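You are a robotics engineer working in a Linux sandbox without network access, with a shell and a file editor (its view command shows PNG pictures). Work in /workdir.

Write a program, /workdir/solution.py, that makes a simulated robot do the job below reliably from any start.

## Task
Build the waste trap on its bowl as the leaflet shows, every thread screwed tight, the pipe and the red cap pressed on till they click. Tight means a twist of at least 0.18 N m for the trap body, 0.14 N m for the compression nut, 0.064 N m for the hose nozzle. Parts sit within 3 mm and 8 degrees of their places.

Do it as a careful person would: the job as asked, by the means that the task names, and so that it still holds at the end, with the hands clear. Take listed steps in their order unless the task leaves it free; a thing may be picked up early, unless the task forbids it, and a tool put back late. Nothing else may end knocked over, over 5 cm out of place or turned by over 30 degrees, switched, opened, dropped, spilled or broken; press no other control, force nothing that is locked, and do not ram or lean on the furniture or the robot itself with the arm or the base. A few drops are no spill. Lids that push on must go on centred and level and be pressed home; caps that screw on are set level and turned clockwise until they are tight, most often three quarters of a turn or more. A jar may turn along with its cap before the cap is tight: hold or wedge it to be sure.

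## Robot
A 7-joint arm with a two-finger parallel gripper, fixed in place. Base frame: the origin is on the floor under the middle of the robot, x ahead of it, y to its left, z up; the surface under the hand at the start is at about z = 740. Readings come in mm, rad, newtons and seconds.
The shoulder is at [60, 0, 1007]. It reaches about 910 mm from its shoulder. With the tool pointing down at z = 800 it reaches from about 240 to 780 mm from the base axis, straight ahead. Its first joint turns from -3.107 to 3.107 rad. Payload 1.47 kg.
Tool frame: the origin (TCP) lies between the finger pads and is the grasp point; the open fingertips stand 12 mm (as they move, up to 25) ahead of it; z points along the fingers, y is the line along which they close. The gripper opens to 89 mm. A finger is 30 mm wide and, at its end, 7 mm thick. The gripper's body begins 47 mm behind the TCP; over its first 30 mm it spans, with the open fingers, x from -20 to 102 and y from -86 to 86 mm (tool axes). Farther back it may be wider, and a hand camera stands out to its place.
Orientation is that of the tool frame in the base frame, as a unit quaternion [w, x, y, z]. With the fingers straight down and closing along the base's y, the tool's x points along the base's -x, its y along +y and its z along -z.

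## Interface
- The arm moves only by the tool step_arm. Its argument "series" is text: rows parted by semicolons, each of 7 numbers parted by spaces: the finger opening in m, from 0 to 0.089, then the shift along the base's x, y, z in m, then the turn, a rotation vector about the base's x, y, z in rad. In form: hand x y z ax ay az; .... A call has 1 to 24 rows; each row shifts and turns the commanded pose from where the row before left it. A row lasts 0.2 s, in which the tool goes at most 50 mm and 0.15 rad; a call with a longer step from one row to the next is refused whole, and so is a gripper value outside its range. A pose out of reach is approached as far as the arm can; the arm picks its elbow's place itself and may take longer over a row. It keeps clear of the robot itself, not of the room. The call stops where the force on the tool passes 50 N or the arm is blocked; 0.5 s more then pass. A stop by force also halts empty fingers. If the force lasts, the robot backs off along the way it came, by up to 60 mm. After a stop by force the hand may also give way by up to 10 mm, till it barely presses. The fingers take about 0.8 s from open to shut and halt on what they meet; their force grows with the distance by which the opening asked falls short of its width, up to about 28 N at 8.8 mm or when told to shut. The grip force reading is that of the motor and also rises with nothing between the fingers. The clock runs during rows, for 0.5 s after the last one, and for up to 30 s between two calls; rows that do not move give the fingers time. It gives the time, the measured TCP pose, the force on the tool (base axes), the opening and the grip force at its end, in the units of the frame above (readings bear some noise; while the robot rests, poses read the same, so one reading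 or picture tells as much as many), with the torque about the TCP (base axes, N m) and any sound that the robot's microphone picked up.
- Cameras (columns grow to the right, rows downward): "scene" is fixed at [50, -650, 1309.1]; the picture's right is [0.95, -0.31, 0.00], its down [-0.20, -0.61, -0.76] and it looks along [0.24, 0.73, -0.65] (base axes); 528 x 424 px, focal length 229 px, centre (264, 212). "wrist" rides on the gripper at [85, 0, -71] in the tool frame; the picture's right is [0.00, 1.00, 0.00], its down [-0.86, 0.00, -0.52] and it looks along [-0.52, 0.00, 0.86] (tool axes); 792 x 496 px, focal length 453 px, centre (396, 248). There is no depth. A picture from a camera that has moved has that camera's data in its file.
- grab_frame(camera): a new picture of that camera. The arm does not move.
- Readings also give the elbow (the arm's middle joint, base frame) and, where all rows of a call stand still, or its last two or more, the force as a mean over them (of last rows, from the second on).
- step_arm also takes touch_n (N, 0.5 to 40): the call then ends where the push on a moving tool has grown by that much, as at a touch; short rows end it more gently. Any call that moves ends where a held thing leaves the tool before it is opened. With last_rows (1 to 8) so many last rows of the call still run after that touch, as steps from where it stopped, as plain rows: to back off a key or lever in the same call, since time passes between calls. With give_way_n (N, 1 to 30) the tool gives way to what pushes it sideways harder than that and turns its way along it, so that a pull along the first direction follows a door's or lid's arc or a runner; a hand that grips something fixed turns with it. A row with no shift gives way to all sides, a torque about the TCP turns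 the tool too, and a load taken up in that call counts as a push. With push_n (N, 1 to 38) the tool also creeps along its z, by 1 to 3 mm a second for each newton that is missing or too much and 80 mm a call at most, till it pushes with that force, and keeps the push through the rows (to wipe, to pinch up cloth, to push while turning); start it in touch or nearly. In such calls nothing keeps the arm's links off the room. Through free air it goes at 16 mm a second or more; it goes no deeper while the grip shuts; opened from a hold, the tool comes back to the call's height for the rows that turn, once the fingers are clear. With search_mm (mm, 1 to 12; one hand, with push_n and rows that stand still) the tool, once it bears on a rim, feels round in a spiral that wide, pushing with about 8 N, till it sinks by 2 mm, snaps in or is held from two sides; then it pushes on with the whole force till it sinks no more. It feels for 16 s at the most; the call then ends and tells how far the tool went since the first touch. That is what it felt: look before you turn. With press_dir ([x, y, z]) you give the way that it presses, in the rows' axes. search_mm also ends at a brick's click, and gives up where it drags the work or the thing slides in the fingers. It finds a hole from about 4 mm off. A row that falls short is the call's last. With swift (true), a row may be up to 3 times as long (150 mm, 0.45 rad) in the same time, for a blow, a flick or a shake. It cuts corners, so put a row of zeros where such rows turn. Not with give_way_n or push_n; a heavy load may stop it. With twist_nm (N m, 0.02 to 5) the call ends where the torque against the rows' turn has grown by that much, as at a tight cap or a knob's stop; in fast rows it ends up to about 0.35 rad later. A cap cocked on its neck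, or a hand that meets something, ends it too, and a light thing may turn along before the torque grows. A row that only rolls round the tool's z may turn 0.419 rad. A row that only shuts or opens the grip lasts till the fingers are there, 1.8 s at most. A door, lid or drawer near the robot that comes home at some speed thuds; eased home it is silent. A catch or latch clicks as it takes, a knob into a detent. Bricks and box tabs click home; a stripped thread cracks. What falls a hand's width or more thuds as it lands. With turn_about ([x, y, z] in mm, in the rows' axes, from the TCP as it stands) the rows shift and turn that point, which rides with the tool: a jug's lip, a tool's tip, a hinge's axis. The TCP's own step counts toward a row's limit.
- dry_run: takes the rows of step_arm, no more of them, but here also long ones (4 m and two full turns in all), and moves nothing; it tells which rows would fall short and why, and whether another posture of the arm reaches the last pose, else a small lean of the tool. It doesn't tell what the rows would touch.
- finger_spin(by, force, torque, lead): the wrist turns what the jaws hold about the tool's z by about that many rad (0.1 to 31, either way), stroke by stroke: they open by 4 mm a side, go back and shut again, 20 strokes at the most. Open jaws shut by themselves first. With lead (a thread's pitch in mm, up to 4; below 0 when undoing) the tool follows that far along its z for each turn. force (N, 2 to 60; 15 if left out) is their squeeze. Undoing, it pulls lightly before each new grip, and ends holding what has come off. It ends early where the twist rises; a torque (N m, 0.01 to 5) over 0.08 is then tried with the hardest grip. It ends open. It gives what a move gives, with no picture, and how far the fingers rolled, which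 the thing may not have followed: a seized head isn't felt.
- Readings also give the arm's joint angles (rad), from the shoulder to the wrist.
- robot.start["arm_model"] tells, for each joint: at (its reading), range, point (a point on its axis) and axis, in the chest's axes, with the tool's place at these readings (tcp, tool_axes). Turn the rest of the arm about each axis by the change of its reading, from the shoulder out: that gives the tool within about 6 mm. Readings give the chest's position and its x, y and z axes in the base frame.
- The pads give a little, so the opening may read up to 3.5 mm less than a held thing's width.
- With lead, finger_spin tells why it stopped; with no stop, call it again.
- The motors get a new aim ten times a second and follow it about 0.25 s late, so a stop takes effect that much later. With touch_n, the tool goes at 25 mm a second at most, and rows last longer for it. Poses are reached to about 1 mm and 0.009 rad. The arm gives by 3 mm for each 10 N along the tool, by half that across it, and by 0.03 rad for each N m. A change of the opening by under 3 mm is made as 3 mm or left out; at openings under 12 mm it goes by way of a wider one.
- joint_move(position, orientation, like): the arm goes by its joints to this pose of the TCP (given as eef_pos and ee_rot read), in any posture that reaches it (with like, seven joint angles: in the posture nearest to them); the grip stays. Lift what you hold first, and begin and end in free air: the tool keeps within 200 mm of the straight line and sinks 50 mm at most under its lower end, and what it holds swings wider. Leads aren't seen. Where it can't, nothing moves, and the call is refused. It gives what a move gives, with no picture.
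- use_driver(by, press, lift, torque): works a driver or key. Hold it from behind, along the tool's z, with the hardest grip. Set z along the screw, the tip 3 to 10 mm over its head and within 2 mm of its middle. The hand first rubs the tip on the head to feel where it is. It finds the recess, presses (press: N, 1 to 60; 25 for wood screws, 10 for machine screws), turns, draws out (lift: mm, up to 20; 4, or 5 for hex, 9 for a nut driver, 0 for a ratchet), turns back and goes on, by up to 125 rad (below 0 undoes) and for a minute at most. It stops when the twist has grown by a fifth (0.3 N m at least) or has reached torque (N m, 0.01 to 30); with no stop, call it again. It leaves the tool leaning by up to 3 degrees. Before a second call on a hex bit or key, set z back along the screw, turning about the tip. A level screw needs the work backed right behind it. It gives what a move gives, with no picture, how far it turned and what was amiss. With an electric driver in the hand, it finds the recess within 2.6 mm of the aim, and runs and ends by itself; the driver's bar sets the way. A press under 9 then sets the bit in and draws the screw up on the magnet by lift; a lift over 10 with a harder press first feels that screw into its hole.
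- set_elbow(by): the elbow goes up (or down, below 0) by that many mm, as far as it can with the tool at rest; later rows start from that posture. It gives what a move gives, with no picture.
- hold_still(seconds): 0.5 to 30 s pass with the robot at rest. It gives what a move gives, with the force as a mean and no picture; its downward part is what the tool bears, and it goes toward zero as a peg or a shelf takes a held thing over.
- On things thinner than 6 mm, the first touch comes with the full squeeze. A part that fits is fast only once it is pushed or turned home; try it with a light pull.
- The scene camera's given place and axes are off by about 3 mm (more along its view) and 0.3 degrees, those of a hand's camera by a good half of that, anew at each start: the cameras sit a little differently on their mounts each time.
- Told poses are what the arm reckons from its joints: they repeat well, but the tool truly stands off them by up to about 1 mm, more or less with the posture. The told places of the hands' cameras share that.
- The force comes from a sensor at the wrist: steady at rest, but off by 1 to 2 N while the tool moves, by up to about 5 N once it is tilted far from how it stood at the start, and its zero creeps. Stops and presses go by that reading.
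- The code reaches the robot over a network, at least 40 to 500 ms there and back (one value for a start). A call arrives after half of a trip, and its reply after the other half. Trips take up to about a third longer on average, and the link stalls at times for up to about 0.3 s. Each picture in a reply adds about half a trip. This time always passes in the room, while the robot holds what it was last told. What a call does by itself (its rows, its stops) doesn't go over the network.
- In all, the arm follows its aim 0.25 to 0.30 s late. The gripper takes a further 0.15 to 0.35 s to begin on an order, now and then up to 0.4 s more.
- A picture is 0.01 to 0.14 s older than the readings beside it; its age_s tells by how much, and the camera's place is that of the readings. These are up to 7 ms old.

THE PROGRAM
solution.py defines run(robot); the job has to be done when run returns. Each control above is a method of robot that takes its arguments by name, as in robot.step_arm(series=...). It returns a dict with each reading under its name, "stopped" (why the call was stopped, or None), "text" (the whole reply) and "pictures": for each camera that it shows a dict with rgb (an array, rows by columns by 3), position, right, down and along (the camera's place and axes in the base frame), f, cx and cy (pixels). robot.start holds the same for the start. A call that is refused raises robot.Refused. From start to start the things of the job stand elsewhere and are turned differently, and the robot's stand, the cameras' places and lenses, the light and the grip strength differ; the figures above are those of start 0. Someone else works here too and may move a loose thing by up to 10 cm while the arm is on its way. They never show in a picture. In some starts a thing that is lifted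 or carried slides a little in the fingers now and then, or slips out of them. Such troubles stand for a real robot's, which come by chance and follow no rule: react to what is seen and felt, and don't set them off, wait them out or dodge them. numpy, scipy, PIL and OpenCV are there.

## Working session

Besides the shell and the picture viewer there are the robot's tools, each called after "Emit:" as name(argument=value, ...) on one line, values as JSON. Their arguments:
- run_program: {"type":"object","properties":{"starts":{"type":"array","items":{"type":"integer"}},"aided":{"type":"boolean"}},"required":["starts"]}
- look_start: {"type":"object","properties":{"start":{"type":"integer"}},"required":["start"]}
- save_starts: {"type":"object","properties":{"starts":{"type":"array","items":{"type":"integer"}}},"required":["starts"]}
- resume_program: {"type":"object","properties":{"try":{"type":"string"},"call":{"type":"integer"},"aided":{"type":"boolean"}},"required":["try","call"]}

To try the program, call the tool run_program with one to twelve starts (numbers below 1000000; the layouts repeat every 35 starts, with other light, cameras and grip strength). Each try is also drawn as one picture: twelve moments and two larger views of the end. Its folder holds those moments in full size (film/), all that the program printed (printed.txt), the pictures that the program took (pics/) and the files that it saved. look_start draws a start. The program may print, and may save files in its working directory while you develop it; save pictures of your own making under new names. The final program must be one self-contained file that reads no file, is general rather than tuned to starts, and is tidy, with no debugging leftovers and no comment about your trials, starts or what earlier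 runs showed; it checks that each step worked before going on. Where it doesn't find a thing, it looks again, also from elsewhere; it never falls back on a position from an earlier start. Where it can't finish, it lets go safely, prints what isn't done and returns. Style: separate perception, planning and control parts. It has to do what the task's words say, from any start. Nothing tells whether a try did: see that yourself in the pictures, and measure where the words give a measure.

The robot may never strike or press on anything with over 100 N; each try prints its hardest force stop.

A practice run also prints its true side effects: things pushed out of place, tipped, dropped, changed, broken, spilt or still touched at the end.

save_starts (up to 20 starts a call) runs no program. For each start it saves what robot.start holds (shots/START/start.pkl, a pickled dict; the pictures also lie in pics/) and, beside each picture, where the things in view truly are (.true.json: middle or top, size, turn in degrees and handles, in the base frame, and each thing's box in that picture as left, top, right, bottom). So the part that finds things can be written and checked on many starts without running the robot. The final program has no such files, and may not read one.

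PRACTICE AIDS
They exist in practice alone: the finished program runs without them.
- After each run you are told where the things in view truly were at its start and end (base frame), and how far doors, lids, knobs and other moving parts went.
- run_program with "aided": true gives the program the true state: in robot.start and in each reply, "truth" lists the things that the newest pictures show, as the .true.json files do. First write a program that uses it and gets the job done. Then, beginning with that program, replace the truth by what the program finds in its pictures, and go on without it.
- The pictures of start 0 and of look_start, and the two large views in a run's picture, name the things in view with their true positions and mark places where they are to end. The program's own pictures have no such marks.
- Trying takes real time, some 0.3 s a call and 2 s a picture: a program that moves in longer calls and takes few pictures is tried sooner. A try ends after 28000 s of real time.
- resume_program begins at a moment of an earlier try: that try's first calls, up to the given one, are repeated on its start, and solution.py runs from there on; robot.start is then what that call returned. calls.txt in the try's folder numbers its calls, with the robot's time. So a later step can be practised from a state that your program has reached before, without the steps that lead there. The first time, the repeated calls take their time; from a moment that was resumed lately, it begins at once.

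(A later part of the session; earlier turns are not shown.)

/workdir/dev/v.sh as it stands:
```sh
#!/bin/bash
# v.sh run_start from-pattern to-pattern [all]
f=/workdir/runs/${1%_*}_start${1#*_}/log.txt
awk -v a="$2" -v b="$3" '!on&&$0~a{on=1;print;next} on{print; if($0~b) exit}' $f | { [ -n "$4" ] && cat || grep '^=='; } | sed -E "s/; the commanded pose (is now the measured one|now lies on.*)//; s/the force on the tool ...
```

```bash
cd /workdir && cat dev/src/28_world.py dev/src/26_parts.py
```

```text
class World:
    """What is known to be on the table."""

    def __init__(self):
        self.lens = Lens()
        self.outline = None     # corners of the table top
        self.boards = []        # pairs of shape and pose: the boards and their pegs
        self.leaflet = []       # likewise
        self.stand = None
        self.built = {}         # parts on the trap, with their poses in the stand's frame
        self.perched = {}       # likewise the part that is on the trap, but has not been found to be home yet
        self.loose = {}         # other parts, with their poses
        self.left = {}          # parts that have left the hand and not been seen since, with their poses at that time

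    def tower(self):
        return [(BOWL, self.stand), (LUG, self.stand)] + [(part.shape, self.stand @ pose) for part, pose in self.built.items()]

    def slabs(self):
        """The flat things on which parts may stand."""
        return [thing for thing in self.boards if thing[0] is BOARD] + [(PLATE, self.stand)]

    def overhangs(self, points):
        """How far points lie outside each slab, seen from above."""
        return np.array([np.max(np.abs(pose.local(points))[..., :2] - shape.pieces[0].half[:2], -1) for shape, pose in self.slabs()])

    def floor(self, points):
        return TABLE + SLAB * (self.overhangs(points).min(0) < 0)

    def from_slab_edges(self, points):
        return np.abs(self.overhangs(points)).min(0)

    def gap(self, part, pose):
        """How far a part is from anything that it could rest on: the table, the slabs and the trap."""
        points = pose.apply(part.shape.cloud(6))
        return min(clearance(points, self.slabs() + self.tower()), points[:, 2].min() - TABLE)

    def others(self, but=None):
        """The leaflet and the parts that are not home yet."""
        parts = {**self.loose, **{part: self.stand @ pose for part, pose in self.perched.items()}}
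        return self.leaflet + [(part.shape, pose) for part, pose in parts.items() if part is not but]

    def covers(self, but=None):
        """The things that may hide a part, or be taken for one."""
        return self.others(but) + self.tower()

    def obstacles(self, but=None):
        return self.covers(but) + [thing for thing in self.boards if thing[0] is not BOARD]

    def top(self):
        """A height that nothing but the leaflet stands over, not even a part that has been lost from sight."""
        tops = [pose.apply(shape.cloud(8))[:, 2].max() for shape, pose in self.covers()[len(self.leaflet):]]
        return max(*tops, TABLE + SLAB + 2 * PIPE.radius)

    def whole(self):
        """The stand and the trap so far as one shape."""
        return joined((STAND, Pose()), *((part.shape, pose) for part, pose in self.built.items() if not part.ring))

    def host(self):
        """The upper end of the trap so far as one shape, and the pose of its frame in the stand's."""
        rigid = [part for part in self.built if not part.ring]
        if not rigid:
            return STAND, Pose()
        base = [part for part in rigid if part.keyed][-1]
        frame = self.built[base]
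        return joined(*((part.shape, frame.inverse() @ self.built[part]) for part in rigid[rigid.index(base):])), frame

    def home(self, part):
        """Where a part belongs, in the stand's frame. What goes on the pipe goes by the pipe as it truly stands."""
        if INLET in self.built and part is not INLET:
            return self.built[INLET] @ INLET.seat.inverse() @ part.seat
        return part.seat

    def seat(self, part):
        return self.stand @ self.home(part)

    def entered(self, part, pose):
        """Whether a part sits far enough on the trap to be screwed or pressed home from there."""
        seat = self.seat(part)
        highest = 0.6 * part.mouth if part.clicks else part.thread + 2.3 if part.aslant else part.mouth + 2
        return flat_distance(pose.p, seat.p) < 3.5 and pose.p[2] - seat.p[2] < highest and pose.tilt < deg(25 if part.ring else 9)

    def branches(self):
        return [pose.apply(piece.cloud(8)) for part, pose in self.built.items() for piece in part.shape.pieces[1:]]

    def read_layout(self, pictures, opening):
        """Finds the table, the boards, the stand and the leaflet in a survey, and sets the camera right by them."""
        self.lens.balance(pictures)
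        centre = np.mean([picture.camera.p for picture in pictures], 0)
        raised, ground = (Ground(pictures, height, centre, 900) for height in (TABLE + SLAB, TABLE))
        boards, stand = find_boards(pictures, raised), find_stand(pictures, raised, self.branches())
        if stand is None:
            return False
        self.boards, self.stand = boards, stand
        *slabs, (_, self.stand) = calibrate(self.lens, pictures, self.slabs(), opening)
        self.boards = [(shape, Pose([*slabs[k // 2][1].p[:2], TABLE], pose.R)) for k, (shape, pose) in enumerate(boards)]
        self.stand.p[2] = TABLE
        self.outline = find_table(ground, self.slabs())
        leaflet = find_leaflet(pictures, ground, self.outline)
        self.leaflet = self.leaflet if leaflet is None else [(LEAFLET, leaflet)]
        return True

    def read_parts(self, pictures, parts):
        """Finds loose parts afresh, the large ones first so that no small one is seen in them."""
        for part in parts:
            self.loose.pop(part, None)
        for part in sorted(parts, key=lambda part: (part.ring, -part.shape.radius)):
            sighting = search(part, pictures, self)
            if sighting:
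                self.loose[part] = sighting.pose

    def read_stand(self, pictures):
        """Finds the stand anew in pictures taken round its last place."""
        stand = find_stand(pictures, Ground(pictures, TABLE + SLAB, self.stand.p, 300), self.branches())
        if stand is None:
            return False
        stand, sharpness = refine(self.whole(), stand, pictures, doubt((3, 3, 1), (1e-4, 1e-4, 0.03)), (6, 4, 3, 2, 1.5))
        if sharpness > 0.25:
            self.stand = stand
        return sharpness > 0.25

    def track_stand(self, pictures, covers):
        """Follows the stand through a small shift, going by the top of the trap in the end. False if it isn't there."""
        if self.stand_has_moved(pictures):
            return False
        firmness = doubt((3, 3, 0.5), (1e-4, 1e-4, 0.03))
        stand, sharpness = refine(self.whole(), self.stand, pictures, firmness, (10, 7, 5, 3, 2), covers)
        if sharpness < 0.2:
            return False
        shape, frame = self.host()
        top = refine(shape, stand @ frame, pictures, doubt((0.7, 0.7, 0.3), (1e-4, 1e-4, 1e-3)), (3, 2, 1.5), covers)[0]
        self.stand = top @ frame.inverse()
        return True

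    def recheck(self, part, picture):
        """A loose part's pose as mended by one close picture, or None if it doesn't show there."""
        covers, pose = self.covers(part), self.loose[part]
        firmness = doubt((1.5, 1.5, 0.4), (1e-4, 1e-4, 0.03)) if pose.tilt % np.pi < 1e-2 else doubt((1.5, 1.5, 1), (0.02,) * 3)
        evidence = Evidence(picture, part, self)
        pose, sharpness = refine(part.shape, pose, [picture], firmness, (8, 6, 4, 3, 2, 1.5), covers)
        agreement, judged = evidence.agreement(pose)
        if judged > 0.25 and agreement < 0.35:
            return None
        self.loose[part] = pose if sharpness > 0.2 else self.loose[part]
        return self.loose[part]

    def read_on_trap(self, part, yaw, pictures):
        """The best sighting of a part on top of the trap, be it home or not, or None. A keyed one is likely at a yaw."""
        seat, tower = Pose(self.seat(part).p, yawed(yaw)), self.tower()
        shifts = [part.mouth * share * UP for share in np.linspace(0, 1, int(part.mouth / 8) + 2)]
        shifts += [(part.mouth + 2) * UP + 6 * out for out in heading(deg([0, 90, 180, 270]))]
        found = [sight_mounted(part, seat.shifted(shift), pictures, tower) for shift in shifts]
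        found[0].merit += 0.03
        best = max(found, key=lambda sighting: sighting.merit)
        for angles in (np.arange(0, 360, 20), np.arange(-12, 13, 3)) if part.keyed else ():
            found = [sight_mounted(part, best.pose @ Pose(R=yawed(a)), pictures, tower) for a in deg(angles)]
            best = max(found, key=lambda sighting: sighting.merit)
        return best if best.merit > (0.7 if part.paint == Paint.GREY else 0.45) else None

    def read_yaws(self, pictures):
        """Mends the yaws of the keyed parts on the trap."""
        for part, pose in self.built.items():
            if part.keyed:
                covers = [thing for thing in self.tower() if thing[0] is not part.shape]
                guesses = [self.stand @ pose @ Pose(R=yawed(a)) for a in deg([0, -4, 4])]
                fits = [refine(part.shape, guess, pictures, TURNING, (6, 4, 3, 2), covers) for guess in guesses]
                self.built[part] = Pose(pose.p, yawed(max(fits, key=lambda fit: fit[1])[0].yaw - self.stand.yaw))

    def stand_has_moved(self, pictures):
        """Whether the pictures show table where the stand's plate should be."""
        points, bare = self.stand.apply(Block((-64, 64), (-64, 64), (SLAB, SLAB + 0.1)).cloud(8)), []
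        for picture in pictures:
            pixels = picture.project(points)
            u, v = np.round(pixels[picture.shows(pixels)]).astype(int).T
            bare.extend(picture.paints[v, u] == Paint.CLOTH)
        return np.sum(bare) > 8 + 0.02 * len(bare)

    def moved_parts(self, pictures, but):
        """The loose parts that the pictures should show in their places, but don't."""
        moved = []
        for part, pose in self.loose.items():
            if part is not but:
                verdicts = [Evidence(picture, part, self).agreement(pose) for picture in pictures]
                agreements = [agreement for agreement, judged in verdicts if judged > 0.5]
                if agreements and max(agreements) < 0.3:
                    moved.append(part)
        return moved


class Evidence:
    """Where a picture speaks for (+1) or against (-1) a part being there, and where it can't tell (0)."""

    def __init__(self, picture, part, world):
        self.picture, self.part = picture, part
        painted = picture.painted(part.paint)
        open_to_trap = ~self.blind(world.tower())
        if part.ring:       # the trap has none of a ring's paint, so a ring shows even in front of it
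            open_to_trap |= cv2.dilate(painted.astype(np.uint8), np.ones((11, 11), np.uint8)) > 0
        known = picture.free & open_to_trap & ~self.blind(world.others(part), world.outline)
        murky = (picture.tones.max(-1) < np.log(50)) | (picture.paints == Paint.BROWN) & (part.paint == Paint.RED)
        self.signs = (np.where(painted, 1, np.where(murky, 0, -1)) * known).astype(np.float32)

    def blind(self, things, outline=None):
        """The pixels that show one of some things, or what lies beyond the table's outline."""
        picture = self.picture
        pixels = np.stack(np.meshgrid(*(np.arange(1.5, n, 4) for n in picture.size)), -1)
        eye, ends = picture.camera.p, picture.on_level(pixels, TABLE).reshape(-1, 3)
        blind = np.zeros(len(ends), bool) if outline is None else inside_by(outline, ends) < 4
        for shape, pose in things:
            near = np.linalg.norm(np.cross(pose.apply(shape.middle) - eye, unit(ends - eye)), axis=1) < shape.radius + 2
            blind[near] |= shape.hides(pose.local(ends[near]), pose.local(eye))
        blind = cv2.dilate(blind.reshape(pixels.shape[:2]).astype(np.uint8), np.ones((3, 3), np.uint8))
        return cv2.resize(blind, tuple(picture.size), interpolation=cv2.INTER_NEAREST) > 0

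    def field(self):
        """Distance from the painted patches (pixels, below 0 inside), its gradient, and the signs."""
        painted = cv2.medianBlur((self.signs > 0).astype(np.uint8), 3 if self.part.ring else 5)
        outside, inside = (np.minimum(cv2.distanceTransform(mask, cv2.DIST_L2, 5), 1e3) for mask in (1 - painted, painted))
        distance = cv2.GaussianBlur(outside - inside, (0, 0), 1.0)
        return np.dstack([distance, *np.gradient(distance)[::-1], np.abs(self.signs)])

    def outline_equations(self, pose, reach):
        """Rows, misses and weights that draw the part's outline onto the border of the paint."""
        picture = self.picture
        points = pose.apply(self.part.shape.outline(pose.local(picture.camera.p), 2 * edge_spacing(picture, pose)))
        points = points[picture.shows(picture.project(points))]
        if not len(points):
            return np.zeros((0, 6)), np.zeros(0), np.zeros(0)
        pixels = picture.project(points)
        found = picture.sample(self.field, pixels[None])[0]
        distance, normals = found[:, 0], unit(found[:, 1:3])
        known = picture.sample(self.field, (pixels - (distance[:, None] - 2) * normals)[None])[0, :, 3]
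        pull, reach = edge_gradients(picture, points, normals), reach * self.scale(pose.p)
        return np.hstack([pull, np.cross(points - pose.p, pull)]), -distance, known * found[:, 3] / (reach ** 2 + distance ** 2)

    def scale(self, point):
        """Pixels to the mm at a point."""
        return self.picture.f / max(self.picture.camera.local(point)[2], 30)

    def patch(self, pixel, cell, cells):
        """The signs round a pixel, averaged on a square grid of so many cells."""
        side = int(round(cell * cells))
        move = np.array([[1, 0, (side - 1) / 2 - pixel[0]], [0, 1, (side - 1) / 2 - pixel[1]]])
        return cv2.resize(cv2.warpAffine(self.signs, move, (side, side)), (cells, cells), interpolation=cv2.INTER_AREA)

    def stencils(self, poses, pixel, fineness):
        """For each pose, weights on a grid round a pixel: positive on the part, negative next to it."""
        shape = self.part.shape
        spacing, cells = shape.radius / fineness, int(2.7 * fineness) + 6
        cell = spacing * self.scale(poses.apply([shape.middle])[:, 0].mean(0))
        pixels = self.picture.project(poses.apply(shape.cloud(0.8 * spacing)))
        at = np.clip(((pixels - pixel) / cell + cells / 2).astype(int), 0, cells - 1)
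        masks = np.zeros((len(poses), cells, cells), np.uint8)
        masks[np.arange(len(poses))[:, None], at[..., 1], at[..., 0]] = 1
        rim = np.ones((2 * (fineness // 7) + 1,) * 2, np.uint8)
        around = np.array([cv2.dilate(mask, rim) for mask in masks]) - masks
        inner, outer = (m / np.maximum(m.sum((1, 2), keepdims=True), 1) for m in (masks, around))
        return ((inner - outer) / 2).astype(np.float32), cell

    def agreement(self, pose):
        """How well the part's outline at this pose agrees (-1 to 1), and the share of it that could be judged."""
        pixel = self.picture.project(pose.apply(self.part.shape.middle))
        if np.any(np.abs(pixel - self.picture.centre) > self.picture.size):
            return 0.0, 0.0
        (stencil,), cell = self.stencils(Pose.stack([pose]), pixel, 40)
        patch = self.patch(pixel, cell, len(stencil))
        judged = np.sum(np.abs(stencil * patch))
        return np.sum(stencil * patch) / max(judged, 1e-6), judged

    def blobs(self):
        """Patches of the part's paint that are large enough: their middles and their reach, in pixels."""
        shape, mask = self.part.shape, (self.signs > 0).astype(np.uint8)
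        scale = self.picture.f / (self.picture.camera.p[2] - TABLE)
        width = np.ones((int(3.5 * scale) + 1,) * 2, np.uint8)
        mask = cv2.morphologyEx(mask, cv2.MORPH_CLOSE if self.part.ring else cv2.MORPH_OPEN, width)
        boxes = cv2.connectedComponentsWithStats(mask)[2][1:]
        least = (shape.radius * scale) ** 2 * (0.25 if self.part.ring else 0.5)
        return [(np.array([x + w / 2, y + h / 2]) - 0.5, max(w, h) / 2) for x, y, w, h, area in boxes if area > least]

    def circles(self, pixel, reach, views):
        """Poses of a ring at any height and tilt, from ellipses through the paint at a blob; first those that fit all views best."""
        picture, radius = self.picture, np.mean(self.part.wall)
        depth = cv2.distanceTransform((self.signs > 0).astype(np.uint8), cv2.DIST_L2, 5)
        ridge = np.argwhere(depth > np.maximum(cv2.dilate(depth, None) - 0.5, 0))[:, ::-1]
        rays = picture.rays(ridge[np.abs(ridge - pixel).max(1) < reach + 2])
        if len(rays) < 20:
            return []
        rings = circles_through(rays[np.random.default_rng(0).integers(len(rays), size=(4000, 5))], radius).shifted(picture.camera.p)
        rings = rings[np.abs(rings.p[:, 2] - TABLE - 100) < 110]
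        lines = rings.apply(np.vstack([share * radius * heading(deg(np.arange(0, 360, 9))) for share in (1, 0.6)]))
        scores = np.zeros(len(rings))
        for view in views if len(rings) else ():
            apart = view.picture.sample(view.field, view.picture.project(lines))[..., 0] / view.scale(rings.p[0])
            scores += np.exp(-np.maximum(apart, 0) / 3) @ np.repeat([1, -0.5], 40) / 40 / len(views)
        kept = []
        for k in np.argsort(-scores)[:100]:
            pose = rings[k].backed(self.part.shape.height / 2)
            if scores[k] > 0.4 and not any(alike(self.part, pose, other, 0.2) for other in kept):
                kept.append(pose)
        return kept[:4]

    def guesses(self, pixel, reach):
        """Resting poses whose outline fits best at a blob, the best first."""
        shape, turns = self.part.shape, rest_turns(self.part)
        points = shape.cloud(6) - shape.middle
        lift = -np.min(turns[:, 2] @ points.T, 1)
        found = []
        for floor in floors(self.part) if self.part.ring else [TABLE + SLAB / 2]:
            for first in range(0, len(turns), 200):
                R, heights = turns[first:first + 200], floor + lift[first:first + 200, None]
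                poses = Pose(self.picture.on_level(pixel, heights) - R @ shape.middle, R)
                stencils, cell = self.stencils(poses, pixel, 14)
                slack = int(np.clip(reach / cell - 6, 6, 60))
                patch = self.patch(pixel, cell, stencils.shape[1] + 2 * slack)
                for k, stencil in enumerate(stencils):
                    _, score, _, at = cv2.minMaxLoc(cv2.matchTemplate(patch, stencil, cv2.TM_CCORR))
                    found.append((score, R[k], heights[k], pixel + (np.array(at) - slack) * cell))
        found.sort(key=lambda item: -item[0])
        kept = []
        for score, R, height, middle in found[:400]:
            columns = [0, 2] if self.part.keyed else [2]
            if score > 0.25 and all(np.abs(R - other.R)[:, columns].max() > 0.4 for other in kept):
                kept.append(Pose(self.picture.on_level(middle, height) - R @ shape.middle, R))
        return kept[:12]


def circles_through(rays, radius):
    """For sets of five rays from the origin, the poses of the circles of a radius that meet them all."""
    x, y, z = np.moveaxis(rays, -1, 0)
    terms = np.linalg.svd(np.stack([x * x, 2 * x * y, 2 * x * z, y * y, 2 * y * z, z * z], -1))[2][:, -1]
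    cones = terms[:, [[0, 1, 2], [1, 3, 4], [2, 4, 5]]]
    values, axes = np.linalg.eigh(-np.sign(np.linalg.det(cones))[:, None, None] * cones)
    real = (values[:, 0] < -1e-9) & (values[:, 1] > 1e-9)
    (low, middle, high), axes = values[real].T[..., None], axes[real]
    ahead = -np.sign(axes[:, 2:, 0]) * axes[:, :, 0] * np.sqrt((middle - low) / (high - low))
    aside = np.multiply.outer([1, -1], axes[:, :, 2] * np.sqrt((high - middle) / (high - low)))
    centres, normals = radius * (low * aside + high * ahead) / np.sqrt(-low * high), np.vstack(aside + ahead)
    normals *= np.sign(normals[:, 2:])
    return Pose(np.vstack(centres), turn(unit(np.cross(UP, normals)) * angle_between(UP, normals)[:, None]))


@functools.lru_cache(maxsize=None)
def rest_turns(part):
    """Rotations that cover all the ways in which a part may lie."""
    axes = []
    for tilt in deg(np.arange(0, 76 if part.ring else 181, 15)):
        count = max(1, int(round(2 * np.pi * np.sin(tilt) / deg(15))))
        axes.extend(np.sin(tilt) * heading(2 * np.pi * np.arange(count) / count) + np.cos(tilt) * UP)
    rolls = yawed(deg(np.arange(0, 360, 18 if part.keyed else 360)))
    return np.concatenate([swing(UP, axis) @ rolls for axis in axes])


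@dataclass
class Sighting:
    pose: Pose
    outline: float      # agreement of the outline with the paint
    sharpness: float    # share of the edges that were found
    merit: float        # for choosing among sightings of one part

    @property
    def good(self):
        return self.outline > 0.5 and self.sharpness > 0.25


ROUGH = doubt((15, 15, 10), (0.3, 0.3, 0.3))
CLOSE = doubt((2, 2, 2), (0.06, 0.06, 0.06))
SEATED = doubt((1.5, 1.5, 1), (0.01, 0.01, 0.06))
TURNING = doubt((0.3, 0.3, 0.3), (1e-4, 1e-4, 0.05))
LEVEL = doubt((4, 4, 0.4), (1e-4, 1e-4, 0.1))


def floors(part):
    """The heights at which a part may stand: table, board, and for a ring its peg."""
    return TABLE + np.array([0, SLAB, PEG] if part.ring else [0, SLAB])


def draw_in(guess, evidences, firmness):
    """Moves a rough guess till its outline lies on the border of the paint."""
    pose = guess
    for reach in (6, 5, 4, 3, 2, 1.5, 1, 1):
        found = [evidence.outline_equations(pose, reach) for evidence in evidences]
        pose = fit_step(pose, guess, firmness, *(np.concatenate(column) for column in zip(*found)))
    return pose


def edge_support(shape, pose, pictures, covers):
    """How many of a shape's edges the pictures bear out, less those they don't, in lengths of its girth."""
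    weights = np.concatenate([edge_equations(picture, shape, pose, 1.5, covers)[2] for picture in pictures])
    return np.sum(weights - 0.3) / sum(2 * np.pi * shape.radius / edge_spacing(picture, pose) for picture in pictures)


def appraise(part, guess, evidences, covers, firmness, reaches=(4, 3, 2, 1.5)):
    """Fits a part's edges from a close guess, and tells how well the pictures bear the result out."""
    pictures = [evidence.picture for evidence in evidences]
    pose, sharpness = refine(part.shape, guess, pictures, firmness, reaches, covers)
    agreement, judged = np.array([evidence.agreement(pose) for evidence in evidences]).T
    outline = np.sum(agreement * judged) / max(judged.sum(), 0.45 * len(evidences))
    return Sighting(pose, outline, sharpness, outline + 0.4 * edge_support(part.shape, pose, pictures, covers))


def paint_share(part, pose, pictures, covers):
    """The share of a part's surface in view that has its paint."""
    shape, votes = part.shape, []
    for picture in pictures:
        eye = pose.local(picture.camera.p)
        points = shape.cloud(max(2, round(shape.radius / 12)))
        points = points + 0.3 * unit(eye - points)
        points = pose.apply(points[~shape.hides(points, eye)])
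        for other, at in covers:
            points = points[~other.hides(at.local(points), at.local(picture.camera.p))]
        pixels = picture.project(points)
        u, v = np.round(pixels[picture.shows(pixels)]).astype(int).T
        votes.extend(picture.painted(part.paint)[v, u])
    return np.sum(votes) / (len(votes) + 10)


def sight_mounted(part, guess, pictures, tower):
    """Fits a part that is on the trap, where its outline doesn't stand out from a plain ground."""
    pose, sharpness = refine(part.shape, guess, pictures, doubt((2, 2, 2), (0.1, 0.1, 0.15)), (9, 6, 4, 3, 2, 1.5), tower)
    share = paint_share(part, pose, pictures, tower)
    return Sighting(pose, share, sharpness, share + 0.4 * edge_support(part.shape, pose, pictures, tower))


def alike(part, a, b, within):
    columns = [0, 2] if part.keyed else [2]
    return np.abs(a.R - b.R)[:, columns].max() < within and np.linalg.norm(a.p - b.p) < 40 * within


def sightings_from(part, guesses, evidences, covers, world):
    """Works rough guesses out. One that stands nearly on end is also tried squarely on each floor."""
    shape, drawn = part.shape, []
    for guess in guesses:
        pose = draw_in(guess, evidences, ROUGH)
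        if not any(alike(part, pose, other, 0.08) for other in drawn):
            drawn.append(pose)
    found = [appraise(part, pose, evidences, covers, CLOSE) for pose in drawn]
    best = max(found, key=lambda sighting: sighting.outline, default=None)
    if best is not None and abs(best.pose.axis[2]) > 0.75 and part is not INLET:
        centre, points = best.pose.apply(shape.middle), best.pose.apply(shape.cloud(6))
        props = world.covers(part) if part.ring else world.obstacles(part)
        propped = world.from_slab_edges(points).min() < 3 or clearance(points, props) < 3
        for floor, axis in itertools.product(floors(part), (UP,) if part.ring else (UP, -UP)):
            R = swing(best.pose.axis, axis) @ best.pose.R
            guess = Pose([*centre[:2], floor + shape.height / 2] - R @ shape.middle, R)
            found.append(appraise(part, draw_in(guess, evidences, LEVEL), evidences, covers, LEVEL))
            found[-1].merit += 0.05 if propped else 0.2
    for sighting in found:
        gap = world.gap(part, sighting.pose)
        sighting.merit -= 0.03 * max(abs(gap) - 2, 0) * (gap < 0 or not part.ring)
    return [sighting for sighting in found if sighting.good and -8 < world.gap(part, sighting.pose) < 25]


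def search(part, pictures, world):
    """Looks for a loose part all over some pictures. Gives the best sighting, or None."""
    covers, last = world.covers(part), world.loose.get(part)
    evidences = [Evidence(picture, part, world) for picture in pictures]
    blobs = [(evidence, *blob) for evidence in evidences for blob in evidence.blobs()]

    def cut(evidence, pixel, reach):
        """How badly the frame, the fingers and other things cut into the view of a blob."""
        seen = np.abs(evidence.patch(pixel, max(reach, 8) / 3, 8)).mean()
        return 1 - seen + 0.1 * np.linalg.norm(pixel - evidence.picture.centre) / evidence.picture.f

    done, sightings = [], []
    for evidence, pixel, reach in sorted(blobs, key=lambda blob: cut(*blob)):
        place = evidence.picture.on_level(pixel, TABLE + 25)
        if any(flat_distance(place, other) < part.shape.radius + 10 for other in done):
            continue
        done.append(place)
        views = sorted((e for e in evidences if e.picture.shows(e.picture.project(place))),
                       key=lambda e: cut(e, e.picture.project(place), reach))[:3] or [evidence]
        near = [(shape, pose) for shape, pose in covers if flat_distance(pose.p, place) < shape.radius + 120]
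        known = [last] if last is not None and flat_distance(last.p, place) < 1.5 * part.shape.radius + 15 else []
        circles = evidence.circles(pixel, reach, views) if part.ring else []
        sightings += sightings_from(part, known + circles + evidence.guesses(pixel, reach), views, near, world)
    return max(sightings, key=lambda sighting: sighting.merit, default=None)


def read_hold(part, hold, tool, picture):
    """How a part truly sits in the fingers. Flat pads let it slide and turn between them, but no more."""
    shape, last, sideways, by_wall = part.shape, tool @ hold, tool.R[:, 1], part.by_wall(picture.opening)
    along = last.axis if abs(sideways @ last.axis) < 0.7 else tool.axis
    axes = np.column_stack([unit(np.cross(sideways, along)), unit(sideways - along * (sideways @ along)), along])
    firmness = doubt((2, 1.5, 1.5), (0.1, 0.1, 0.1), axes) if by_wall else doubt((2.5, 0.25, 2), (0.005, 0.06, 0.1), axes)
    pads = tool.p + 18 * tool.axis

    def merit(fit):
        pose, sharpness = fit
        moved = np.linalg.norm(pose.apply(shape.middle) - last.apply(shape.middle)) + 20 * angle_between(pose.axis, last.axis)
        return sharpness + 0.5 * paint_share(part, pose, [picture], [(fingers(round(picture.opening)), tool)]) - 0.004 * moved

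    def best_of(guesses):
        return max((refine(shape, guess, [picture], firmness, (10, 7, 5, 3, 2, 1.5)) for guess in guesses), key=merit)

    near = best_of(last.shifted(axes @ [x, 0, z]) for x, z in ((0, 0), (-3.5, 0), (3.5, 0), (0, -3.5), (0, 3.5)))
    slides = [last.turned(turn(angle * sideways), pads).shifted(tool.R @ [x, 0, z])
              for angle in deg([-24, -12, 0, 12, 24]) for x in (-8, -4, 0, 4, 8) for z in (-4, 0, 4, 8)]
    slides += [last.turned(turn(angle * tool.R[:, 0]), pads) for angle in deg([-24, -16, -8, 8, 16, 24]) if by_wall]
    far = best_of(sorted(slides, key=lambda guess: -refine(shape, guess, [picture], firmness, (5,))[1])[:4])
    return tool.inverse() @ (far if merit(far) > merit(near) + 0.05 else near)[0]
```

```bash
cd /workdir && W=230 dev/v.sh 055_97 "==== red cap" "END" | head -190
```

```text
= ======== red cap call 468 cpu 115
= find_loose(red cap) #468 t=905
= search(red cap [pic76 pic77]) -> S(<[472.2 268.4 753. ] t180.0 y58.8> o0.95 s0.57 m1.43) mid[472.2 268.4 746.5] true@0:[472.0, 269.0, 746.0] t180 y-88.0 z[740.0, 753.0]
= find_loose -> <[472.2 268.4 753. ] t180.0 y58.8> 
= transfer() -> T(G(w24/38 <[-5.5 0. 19. ] t58.0 y-42.3>) rest <[559.4 221.8 765.8] t102.0 y86.7>) 
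= pick(G(w24/38 <[-5.5 0. 19. ] t58.0 y-42.3>)) #477 t=916
= recheck(red cap pic78) -> <[471.5 268.5 754.2] t178.8 y58.8> mid[471.6 268.5 747.7] true@0:[472.0, 269.0, 746.0] t180 y-88.0 z[740.0, 753.0]
= close_on() -> None 
= read_hold() -> <[-4.5 -0.2 17.6] t56.0 y-39.9> true@0:[429.0, 244.0, 776.0] t180 y-88.0 z[770.0, 783.0]
= put_down(<[559.4 221.8 765.8] t102.0 y86.7>) #489 t=935
= carry() -> True 
= read_hold() -> <[-10.4 -0.2 20. ] t43.8 y-33.1> true@0:[551.0, 219.0, 794.0] t99 y-76.0 z[777.0, 811.0]
= touch_down() -> -5.05 
= find_loose(red cap) #498 t=955
= search(red cap [pic81 pic82]) -> S(<[542.5 220.3 764.9] t180.0 y-1.2> o0.98 s0.61 m1.49) mid[542.5 220.3 758.4] true@0:[543.0, 220.0, 758.0] t180 y-106.0 z[752.0, 765.0]
= find_loose -> <[542.5 220.3 764.9] t180.0 y-1.2> 
= transfer() -> T(G(w24/38 <[-5.5 -0. 19. ] t58.0 y42.3>) rest <[559.4 221.8 765.8] t102.0 y-46.7>) 
= pick(G(w24/38 <[-5.5 -0. 19. ] t58.0 y42.3>)) #507 t=964
= recheck(red cap pic83) -> <[542.6 220.4 764.4] t179.0 y-1.2> mid[542.7 220.4 757.9] true@0:[543.0, 220.0, 758.0] t180 y-106.0 z[752.0, 765.0]
= close_on() -> None 
= read_hold() -> <[-9.3 0.2 20.7] t44.5 y36.2> true@0:[543.0, 221.0, 783.0] t180 y-107.0 z[777.0, 790.0]
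= put_down(<[559.4 221.8 765.8] t102.0 y-46.7>) #519 t=982
= carry() -> True 
= read_hold() -> <[-10.4 0.1 21.2] t43.3 y35.6> true@0:[558.0, 221.0, 796.0] t88 y-68.0 z[779.0, 812.0]
= touch_down() -> -5.72 
= find_loose(red cap) #528 t=1002
= search(red cap [pic86 pic87]) -> S(<[541.9 210.4 764.7] t180.0 y-33.6> o0.98 s0.62 m1.50) mid[541.9 210.4 758.2] true@0:[543.0, 211.0, 758.0] t180 y-106.0 z[752.0, 765.0]
= find_loose -> <[541.9 210.4 764.7] t180.0 y-33.6> 
= transfer() -> T(G(w24/38 <[-5.5 0. 19. ] t58.0 y71.1>) rest <[559.4 221.8 765.6] t102.0 y-62.4>) 
= pick(G(w24/38 <[-5.5 0. 19. ] t58.0 y71.1>)) #537 t=1011
= recheck(red cap pic88) -> <[542.1 210.7 764.4] t178.9 y-33.6> mid[542.2 210.7 757.9] true@0:[543.0, 211.0, 758.0] t180 y-106.0 z[752.0, 765.0]
= close_on() -> None 
= read_hold() -> <[-9.5 -0.2 20.3] t44.0 y66.4> true@0:[543.0, 211.0, 783.0] t180 y-106.0 z[777.0, 790.0]
= put_down(<[559.4 221.8 765.6] t102.0 y-62.4>) #549 t=1028
= carry() -> True 
= read_hold() -> <[-10.3 -0.1 20.3] t43.0 y66.0> true@0:[558.0, 221.0, 795.0] t87 y-68.0 z[778.0, 812.0]
= touch_down() -> -4.69 
= find_loose(red cap) #558 t=1048
= search(red cap [pic91 pic92]) -> S(<[533. 228.5 764.8] t180.0 y-59.2> o0.99 s0.61 m1.49) mid[533. 228.5 758.3] true@0:[534.0, 229.0, 758.0] t180 y-142.0 z[752.0, 765.0]
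= find_loose -> <[533. 228.5 764.8] t180.0 y-59.2> 
= transfer() -> T(G(w24/38 <[-5.5 -0. 19. ] t58.0 y87.3>) rest <[559.4 221.8 765.7] t102.0 y-69.0>) 
= pick(G(w24/38 <[-5.5 -0. 19. ] t58.0 y87.3>)) #567 t=1057
= recheck(red cap pic93) -> <[533.5 228.8 764.6] t178.9 y-59.2> mid[533.7 228.8 758.1] true@0:[534.0, 229.0, 758.0] t180 y-142.0 z[752.0, 765.0]
= close_on() -> None 
= read_hold() -> <[-10. -0.2 20.6] t43.7 y86.9> true@0:[534.0, 229.0, 784.0] t180 y-142.0 z[777.0, 790.0]
= put_down(<[559.4 221.8 765.7] t102.0 y-69.0>) #579 t=1074
= carry() -> False 
= read_hold() -> <[-11.3 -0.1 21.1] t43.2 y86.9> true@0:[558.0, 221.0, 795.0] t87 y-57.0 z[781.0, 810.0]
= touch_down() -> -5.28 
= recover() #590 t=1092
= find_loose(red cap) #592 t=1095
= search(red cap [pic96 pic97]) -> S(<[535.7 210.9 764.9] t180.0 y-60.6> o0.99 s0.63 m1.51) mid[535.7 210.9 758.4] true@0:[536.0, 211.0, 758.0] t180 y-146.0 z[752.0, 765.0]
= find_loose -> <[535.7 210.9 764.9] t180.0 y-60.6> 
= transfer() -> T(G(w24/38 <[-5.5 0. 19. ] t58.0 y87.1>) rest <[559.4 221.8 765.7] t102.0 y-68.9>) 
= pick(G(w24/38 <[-5.5 0. 19. ] t58.0 y87.1>)) #601 t=1104
= recheck(red cap pic98) -> <[535.9 211. 764.3] t178.9 y-60.6> mid[536. 211. 757.8] true@0:[536.0, 211.0, 758.0] t180 y-146.0 z[752.0, 765.0]
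= close_on() -> None 
= read_hold() -> <[-9.7 -0.2 20.2] t43.5 y85.4> true@0:[536.0, 211.0, 783.0] t180 y-146.0 z[777.0, 790.0]
= put_down(<[559.4 221.8 765.7] t102.0 y-68.9>) #613 t=1121
= carry() -> False 
= read_hold() -> <[-9.5 -0.3 19.3] t44.1 y85.4> true@0:[559.0, 221.0, 795.0] t87 y-52.0 z[781.0, 809.0]
= touch_down() -> -5.06 
= find_loose(red cap) #624 t=1139
= search(red cap [pic101 pic102]) -> S(<[544.1 213.5 764.7] t180.0 y-9.9> o0.99 s0.62 m1.49) mid[544.1 213.5 758.2] true@0:[545.0, 214.0, 758.0] t180 y-124.0 z[752.0, 765.0]
= find_loose -> <[544.1 213.5 764.7] t180.0 y-9.9> 
= transfer() -> T(G(w24/38 <[-5.5 -0. 19. ] t58.0 y51.6>) rest <[559.4 221.8 766. ] t102.0 y-52.7>) 
= pick(G(w24/38 <[-5.5 -0. 19. ] t58.0 y51.6>)) #633 t=1148
= recheck(red cap pic103) -> <[544.6 213.8 764.3] t179.0 y-9.9> mid[544.7 213.8 757.8] true@0:[545.0, 214.0, 758.0] t180 y-124.0 z[752.0, 765.0]
= close_on() -> None 
= read_hold() -> <[-3.5 -0.4 15.9] t50.2 y48.6> true@0:[545.0, 214.0, 783.0] t180 y-124.0 z[777.0, 790.0]
= put_down(<[559.4 221.8 766. ] t102.0 y-52.7>) #645 t=1165
= carry() -> True 
= read_hold() -> <[-2.2 -0.2 14.5] t52.8 y48.2> true@0:[551.0, 219.0, 794.0] t93 y-75.0 z[777.0, 811.0]
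= touch_down() -> -6.81 
= find_loose(red cap) #654 t=1184
= search(red cap [pic106 pic107]) -> S(<[558.2 215.5 763.6] t91.5 y-67.2> o0.98 s0.58 m1.24) mid[552.1 213.2 763.4] true@0:[553.0, 214.0, 764.0] t90 y-71.0 z[748.0, 780.0]
= find_loose -> <[558.2 215.5 763.6] t91.5 y-67.2> 
= transfer() -> T(G(w24/38 <[-0.7 0. 26.7] t140.0 y139.5>) rest <[523.7 187.3 752. ] t0.0 y-86.8>) 
= pick(G(w24/38 <[-0.7 0. 26.7] t140.0 y139.5>)) #663 t=1193
= recheck(red cap pic108) -> <[558.7 215.4 763.3] t91.7 y-67.9> mid[552.6 213.3 763.2] true@0:[553.0, 214.0, 764.0] t90 y-71.0 z[748.0, 780.0]
= close_on() -> None 
= read_hold() -> <[-1. -0.5 26.5] t139.5 y139.8> true@0:[552.0, 213.0, 789.0] t90 y-71.0 z[773.0, 805.0]
= put_down(<[523.7 187.3 752. ] t0.0 y-86.8>) #673 t=1208
= carry() -> True 
= read_hold() -> <[-3. -0.5 28. ] t140.3 y140.1> true@0:[525.0, 188.0, 789.0] t2 y-1.0 z[782.0, 796.0]
= touch_down() -> -0.723 
= find_loose(red cap) #682 t=1225
= search(red cap [pic111 pic112]) -> S(<[522.4 183.8 752. ] t0.0 y12.4> o1.00 s0.72 m1.45) mid[522.4 183.8 758.5] true@0:[523.0, 184.0, 758.0] t0 y-2.0 z[752.0, 765.0]
= find_loose -> <[522.4 183.8 752. ] t0.0 y12.4> 
= transfer() -> T(G(w24/38 <[-4.5 0. 26.5] t180.0 y84.3>) rest None) 
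= pick(G(w24/38 <[-4.5 0. 26.5] t180.0 y84.3>)) #691 t=1234
= recheck(red cap pic113) -> <[522.5 183.8 751.9] t0.0 y12.4> mid[522.5 183.8 758.4] true@0:[523.0, 184.0, 758.0] t0 y-2.0 z[752.0, 765.0]
= close_on() -> None 
= read_hold() -> <[-5.9 -0.1 27.9] t179.4 y84.5> true@0:[523.0, 184.0, 783.0] t0 y-3.0 z[777.0, 790.0]
= recover() #701 t=1249
= put_down(<[553.4 219.7 752.1] t0.3 y-64.5>) #701 t=1249
= carry() -> True 
= read_hold() -> <[-5.8 0.1 27.7] t179.5 y84.4> true@0:[555.0, 221.0, 790.0] t1 y-79.0 z[783.0, 796.0]
= touch_down() -> -11 
= find_loose(red cap) #709 t=1268
= search(red cap [pic116 pic117]) -> S(<[554.2 220.1 751.9] t0.0 y-1.6> o0.99 s0.72 m1.45) mid[554.2 220.1 758.4] true@0:[555.0, 220.0, 758.0] t0 y-79.0 z[752.0, 765.0]
= find_loose -> <[554.2 220.1 751.9] t0.0 y-1.6> 
= transfer() -> T(G(w24/38 <[-6. 0. 26.5] t180.0 y100.6>) rest None) 
= pick(G(w24/38 <[-6. 0. 26.5] t180.0 y100.6>)) #718 t=1277
= recheck(red cap pic118) -> <[554.3 220. 751.8] t0.0 y-1.6> mid[554.3 220. 758.3] true@0:[555.0, 220.0, 758.0] t0 y-79.0 z[752.0, 765.0]
= close_on() -> None 
= read_hold() -> <[-7.3 0.1 27.8] t179.5 y100.4> true@0:[555.0, 220.0, 783.0] t0 y-79.0 z[776.0, 789.0]
= set_on() #728 t=1293
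= hover() #728 t=1293
= carry() -> True 
= read_hold() -> <[-6.3 0.2 26.9] t179.9 y100.4> true@0:[435.0, 322.0, 954.0] t0 y-152.0 z[947.0, 961.0]
= track_stand() -> True <[415.7 385.2 740.1] t0.0 y105.2>true@0:[416.0, 386.0, 770.0] t0 y105.0 z[740.0, 801.0]
= hover -> <[433.7 321.7 915.1] t0.0 y-74.1> 
= touch_down() -> None 
= press_home(red cap) #735 t=1314
= track_stand() -> True <[415.5 385.1 740.2] t0.0 y105.2>true@0:[416.0, 386.0, 770.0] t0 y105.0 z[740.0, 801.0]
= touch_down() -> 0.39 
= HEARD ['heard: snap'] #754
= press() -> 20.3 
= thumb(red cap 46) -> [20.3 -0.81] 
= inspect(red cap) #757 t=1337
= track_stand() -> True <[415.3 385.3 739.6] t0.0 y105.3>true@0:[416.0, 386.0, 770.0] t0 y105.0 z[740.0, 801.0]
= read_on_trap() -> S(<[433.5 321.5 914.8] t1.3 y106.0> o0.68 s0.62 m0.91) mid[433.4 321.6 921.3] true@0:[434.0, 322.0, 921.0] t0 y-152.0 z[915.0, 928.0]
= inspect -> <[433.5 321.5 914.8] t1.3 y106.0> 
= ======== flat washer call 764 cpu 147
= find_loose(flat washer) #764 t=1343
= search(flat washer [pic125 pic126]) -> S(<[619.9 102. 765.7] t0.0 y16.3> o0.88 s0.66 m1.46) mid[619.9 102. 767.7] true@0:[621.0, 102.0, 768.0] t0 y-39.0 z[766.0, 770.0]
= find_loose -> <[619.9 102. 765.7] t0.0 y16.3> 
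= transfer() -> T(G(w46/60 <[0. 0. 23.2] t180.0 y-0.0>) rest None) 
= pick(G(w46/60 <[0. 0. 23.2] t180.0 y-0.0>)) #773 t=1355
= recheck(flat washer pic127) -> <[620.1 101.7 765.4] t0.0 y16.3> mid[620.1 101.7 767.4] true@0:[621.0, 102.0, 768.0] t0 y-39.0 z[766.0, 770.0]
= close_on() -> None 
= read_hold() -> <[0.2 -0.3 22.8] t179.2 y0.5> true@0:[621.0, 102.0, 793.0] t1 y-39.0 z[791.0, 795.0]
= set_on() #783 t=1369
= hover() #783 t=1369
= carry SETBACK it has left the fingers
= hover SETBACK it has left the fingers
= set_on SETBACK it has left the fingers
= recover() #785 t=1378
= find_loose(flat washer) #787 t=1381
= search(flat washer [pic129 pic130]) -> S(<[640.9 257.3 751.7] t0.0 y0.0> o0.85 s0.68 m1.46) mid[640.9 257.3 753.7] true@0:[642.0, 257.0, 754.0] t0 y-15.0 z[752.0, 756.0]
= find_loose -> <[640.9 257.3 751.7] t0.0 y0.0> 
= transfer() -> T(G(w12/18 <[0. 16.2 25.7] t180.0 y30.0>) rest None) 
= pick(G(w12/18 <[0. 16.2 25.7] t180.0 y30.0>)) #796 t=1390
= recheck(flat washer pic131) -> <[641.1 257.4 751.6] t0.0 y0.0> mid[641.1 257.4 753.6] true@0:[642.0, 257.0, 754.0] t0 y-15.0 z[752.0, 756.0]
= close_on() -> None 
= read_hold() -> <[-0.3 16.9 25.8] t179.4 y30.0> true@0:[642.0, 257.0, 778.0] t0 y-16.0 z[776.0, 780.0]
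= set_on() #808 t=1409
= hover() #808 t=1409
= HEARD ['heard: thud'] #809
= carry SETBACK it has left the fingers
= hover SETBACK it has left the fingers
= set_on SETBACK it has left the fingers
= recover() #810 t=1424
= find_loose(flat washer) #812 t=1426
= search(flat washer [pic133 pic134]) -> S(<[587.2 343.7 749.6] t26.1 y-0.1> o0.91 s0.62 m1.24) mid[586.5 344.3 751.4] true@0:[587.0, 344.0, 752.0] t27 y57.0 z[739.0, 765.0]
= search(flat washer [pic135 pic136]) -> S(<[587.3 343.7 749.9] t26.6 y-1.6> o0.90 s0.68 m1.30) mid[586.6 344.3 751.7] true@0:[587.0, 344.0, 752.0] t27 y57.0 z[739.0, 765.0]
= find_loose -> <[587.3 343.7 749.9] t26.6 y-1.6> 
= transfer() -> T(G(w12/18 <[0. -15.9 27.8] t169.0 y74.7>) rest None) 
= pick(G(w12/18 <[0. -15.9 27.8] t169.0 y74.7>)) #831 t=1445
= recheck(flat washer pic137) -> <[587.5 343.1 749.5] t26.3 y-1.6> mid[586.8 343.7 751.3] true@0:[587.0, 344.0, 752.0] t27 y57.0 z[739.0, 765.0]
= close_on() -> None 
= read_hold() -> <[-0.6 -16.6 27.4] t169.8 y74.8> true@0:[587.0, 344.0, 777.0] t26 y58.0 z[764.0, 790.0]
= set_on() #843 t=1463
= hover() #843 t=1463
= carry() -> True 
= read_hold() -> <[-0.3 -16.8 26.9] t170.2 y74.8> true@0:[416.0, 386.0, 945.0] t0 y19.0 z[943.0, 947.0]
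= track_stand() -> True <[415.5 385.4 739.6] t0.0 y105.2>true@0:[416.0, 386.0, 770.0] t0 y105.0 z[740.0, 801.0]
= hover -> <[415.5 385.5 909.6] t0.0 y-44.1> 
= touch_down() -> -2.17 
= press_home(flat washer) #854 t=1488
= track_stand() -> True <[415.8 385.2 740. ] t0.0 y105.1>true@0:[416.0, 386.0, 770.0] t0 y105.0 z[740.0, 801.0]
= touch_down() -> -0.755 
= thumb(flat washer 12 [0.5 -0.9 0. ]) -> [0 -0.755] 
= inspect(flat washer) #862 t=1498
= track_stand() -> True <[415.4 385.3 739.4] t0.0 y105.1>true@0:[416.0, 386.0, 770.0] t0 y105.0 z[740.0, 801.0]
= read_on_trap() -> S(<[415.1 384.9 908.4] t0.6 y105.8> o0.53 s0.66 m0.77) mid[415.1 384.9 910.4] true@0:[416.0, 385.0, 912.0] t0 y18.0 z[910.0, 913.0]
= inspect -> <[415.1 384.9 908.4] t0.6 y105.8> 
= END t=1508 cpu=158
```

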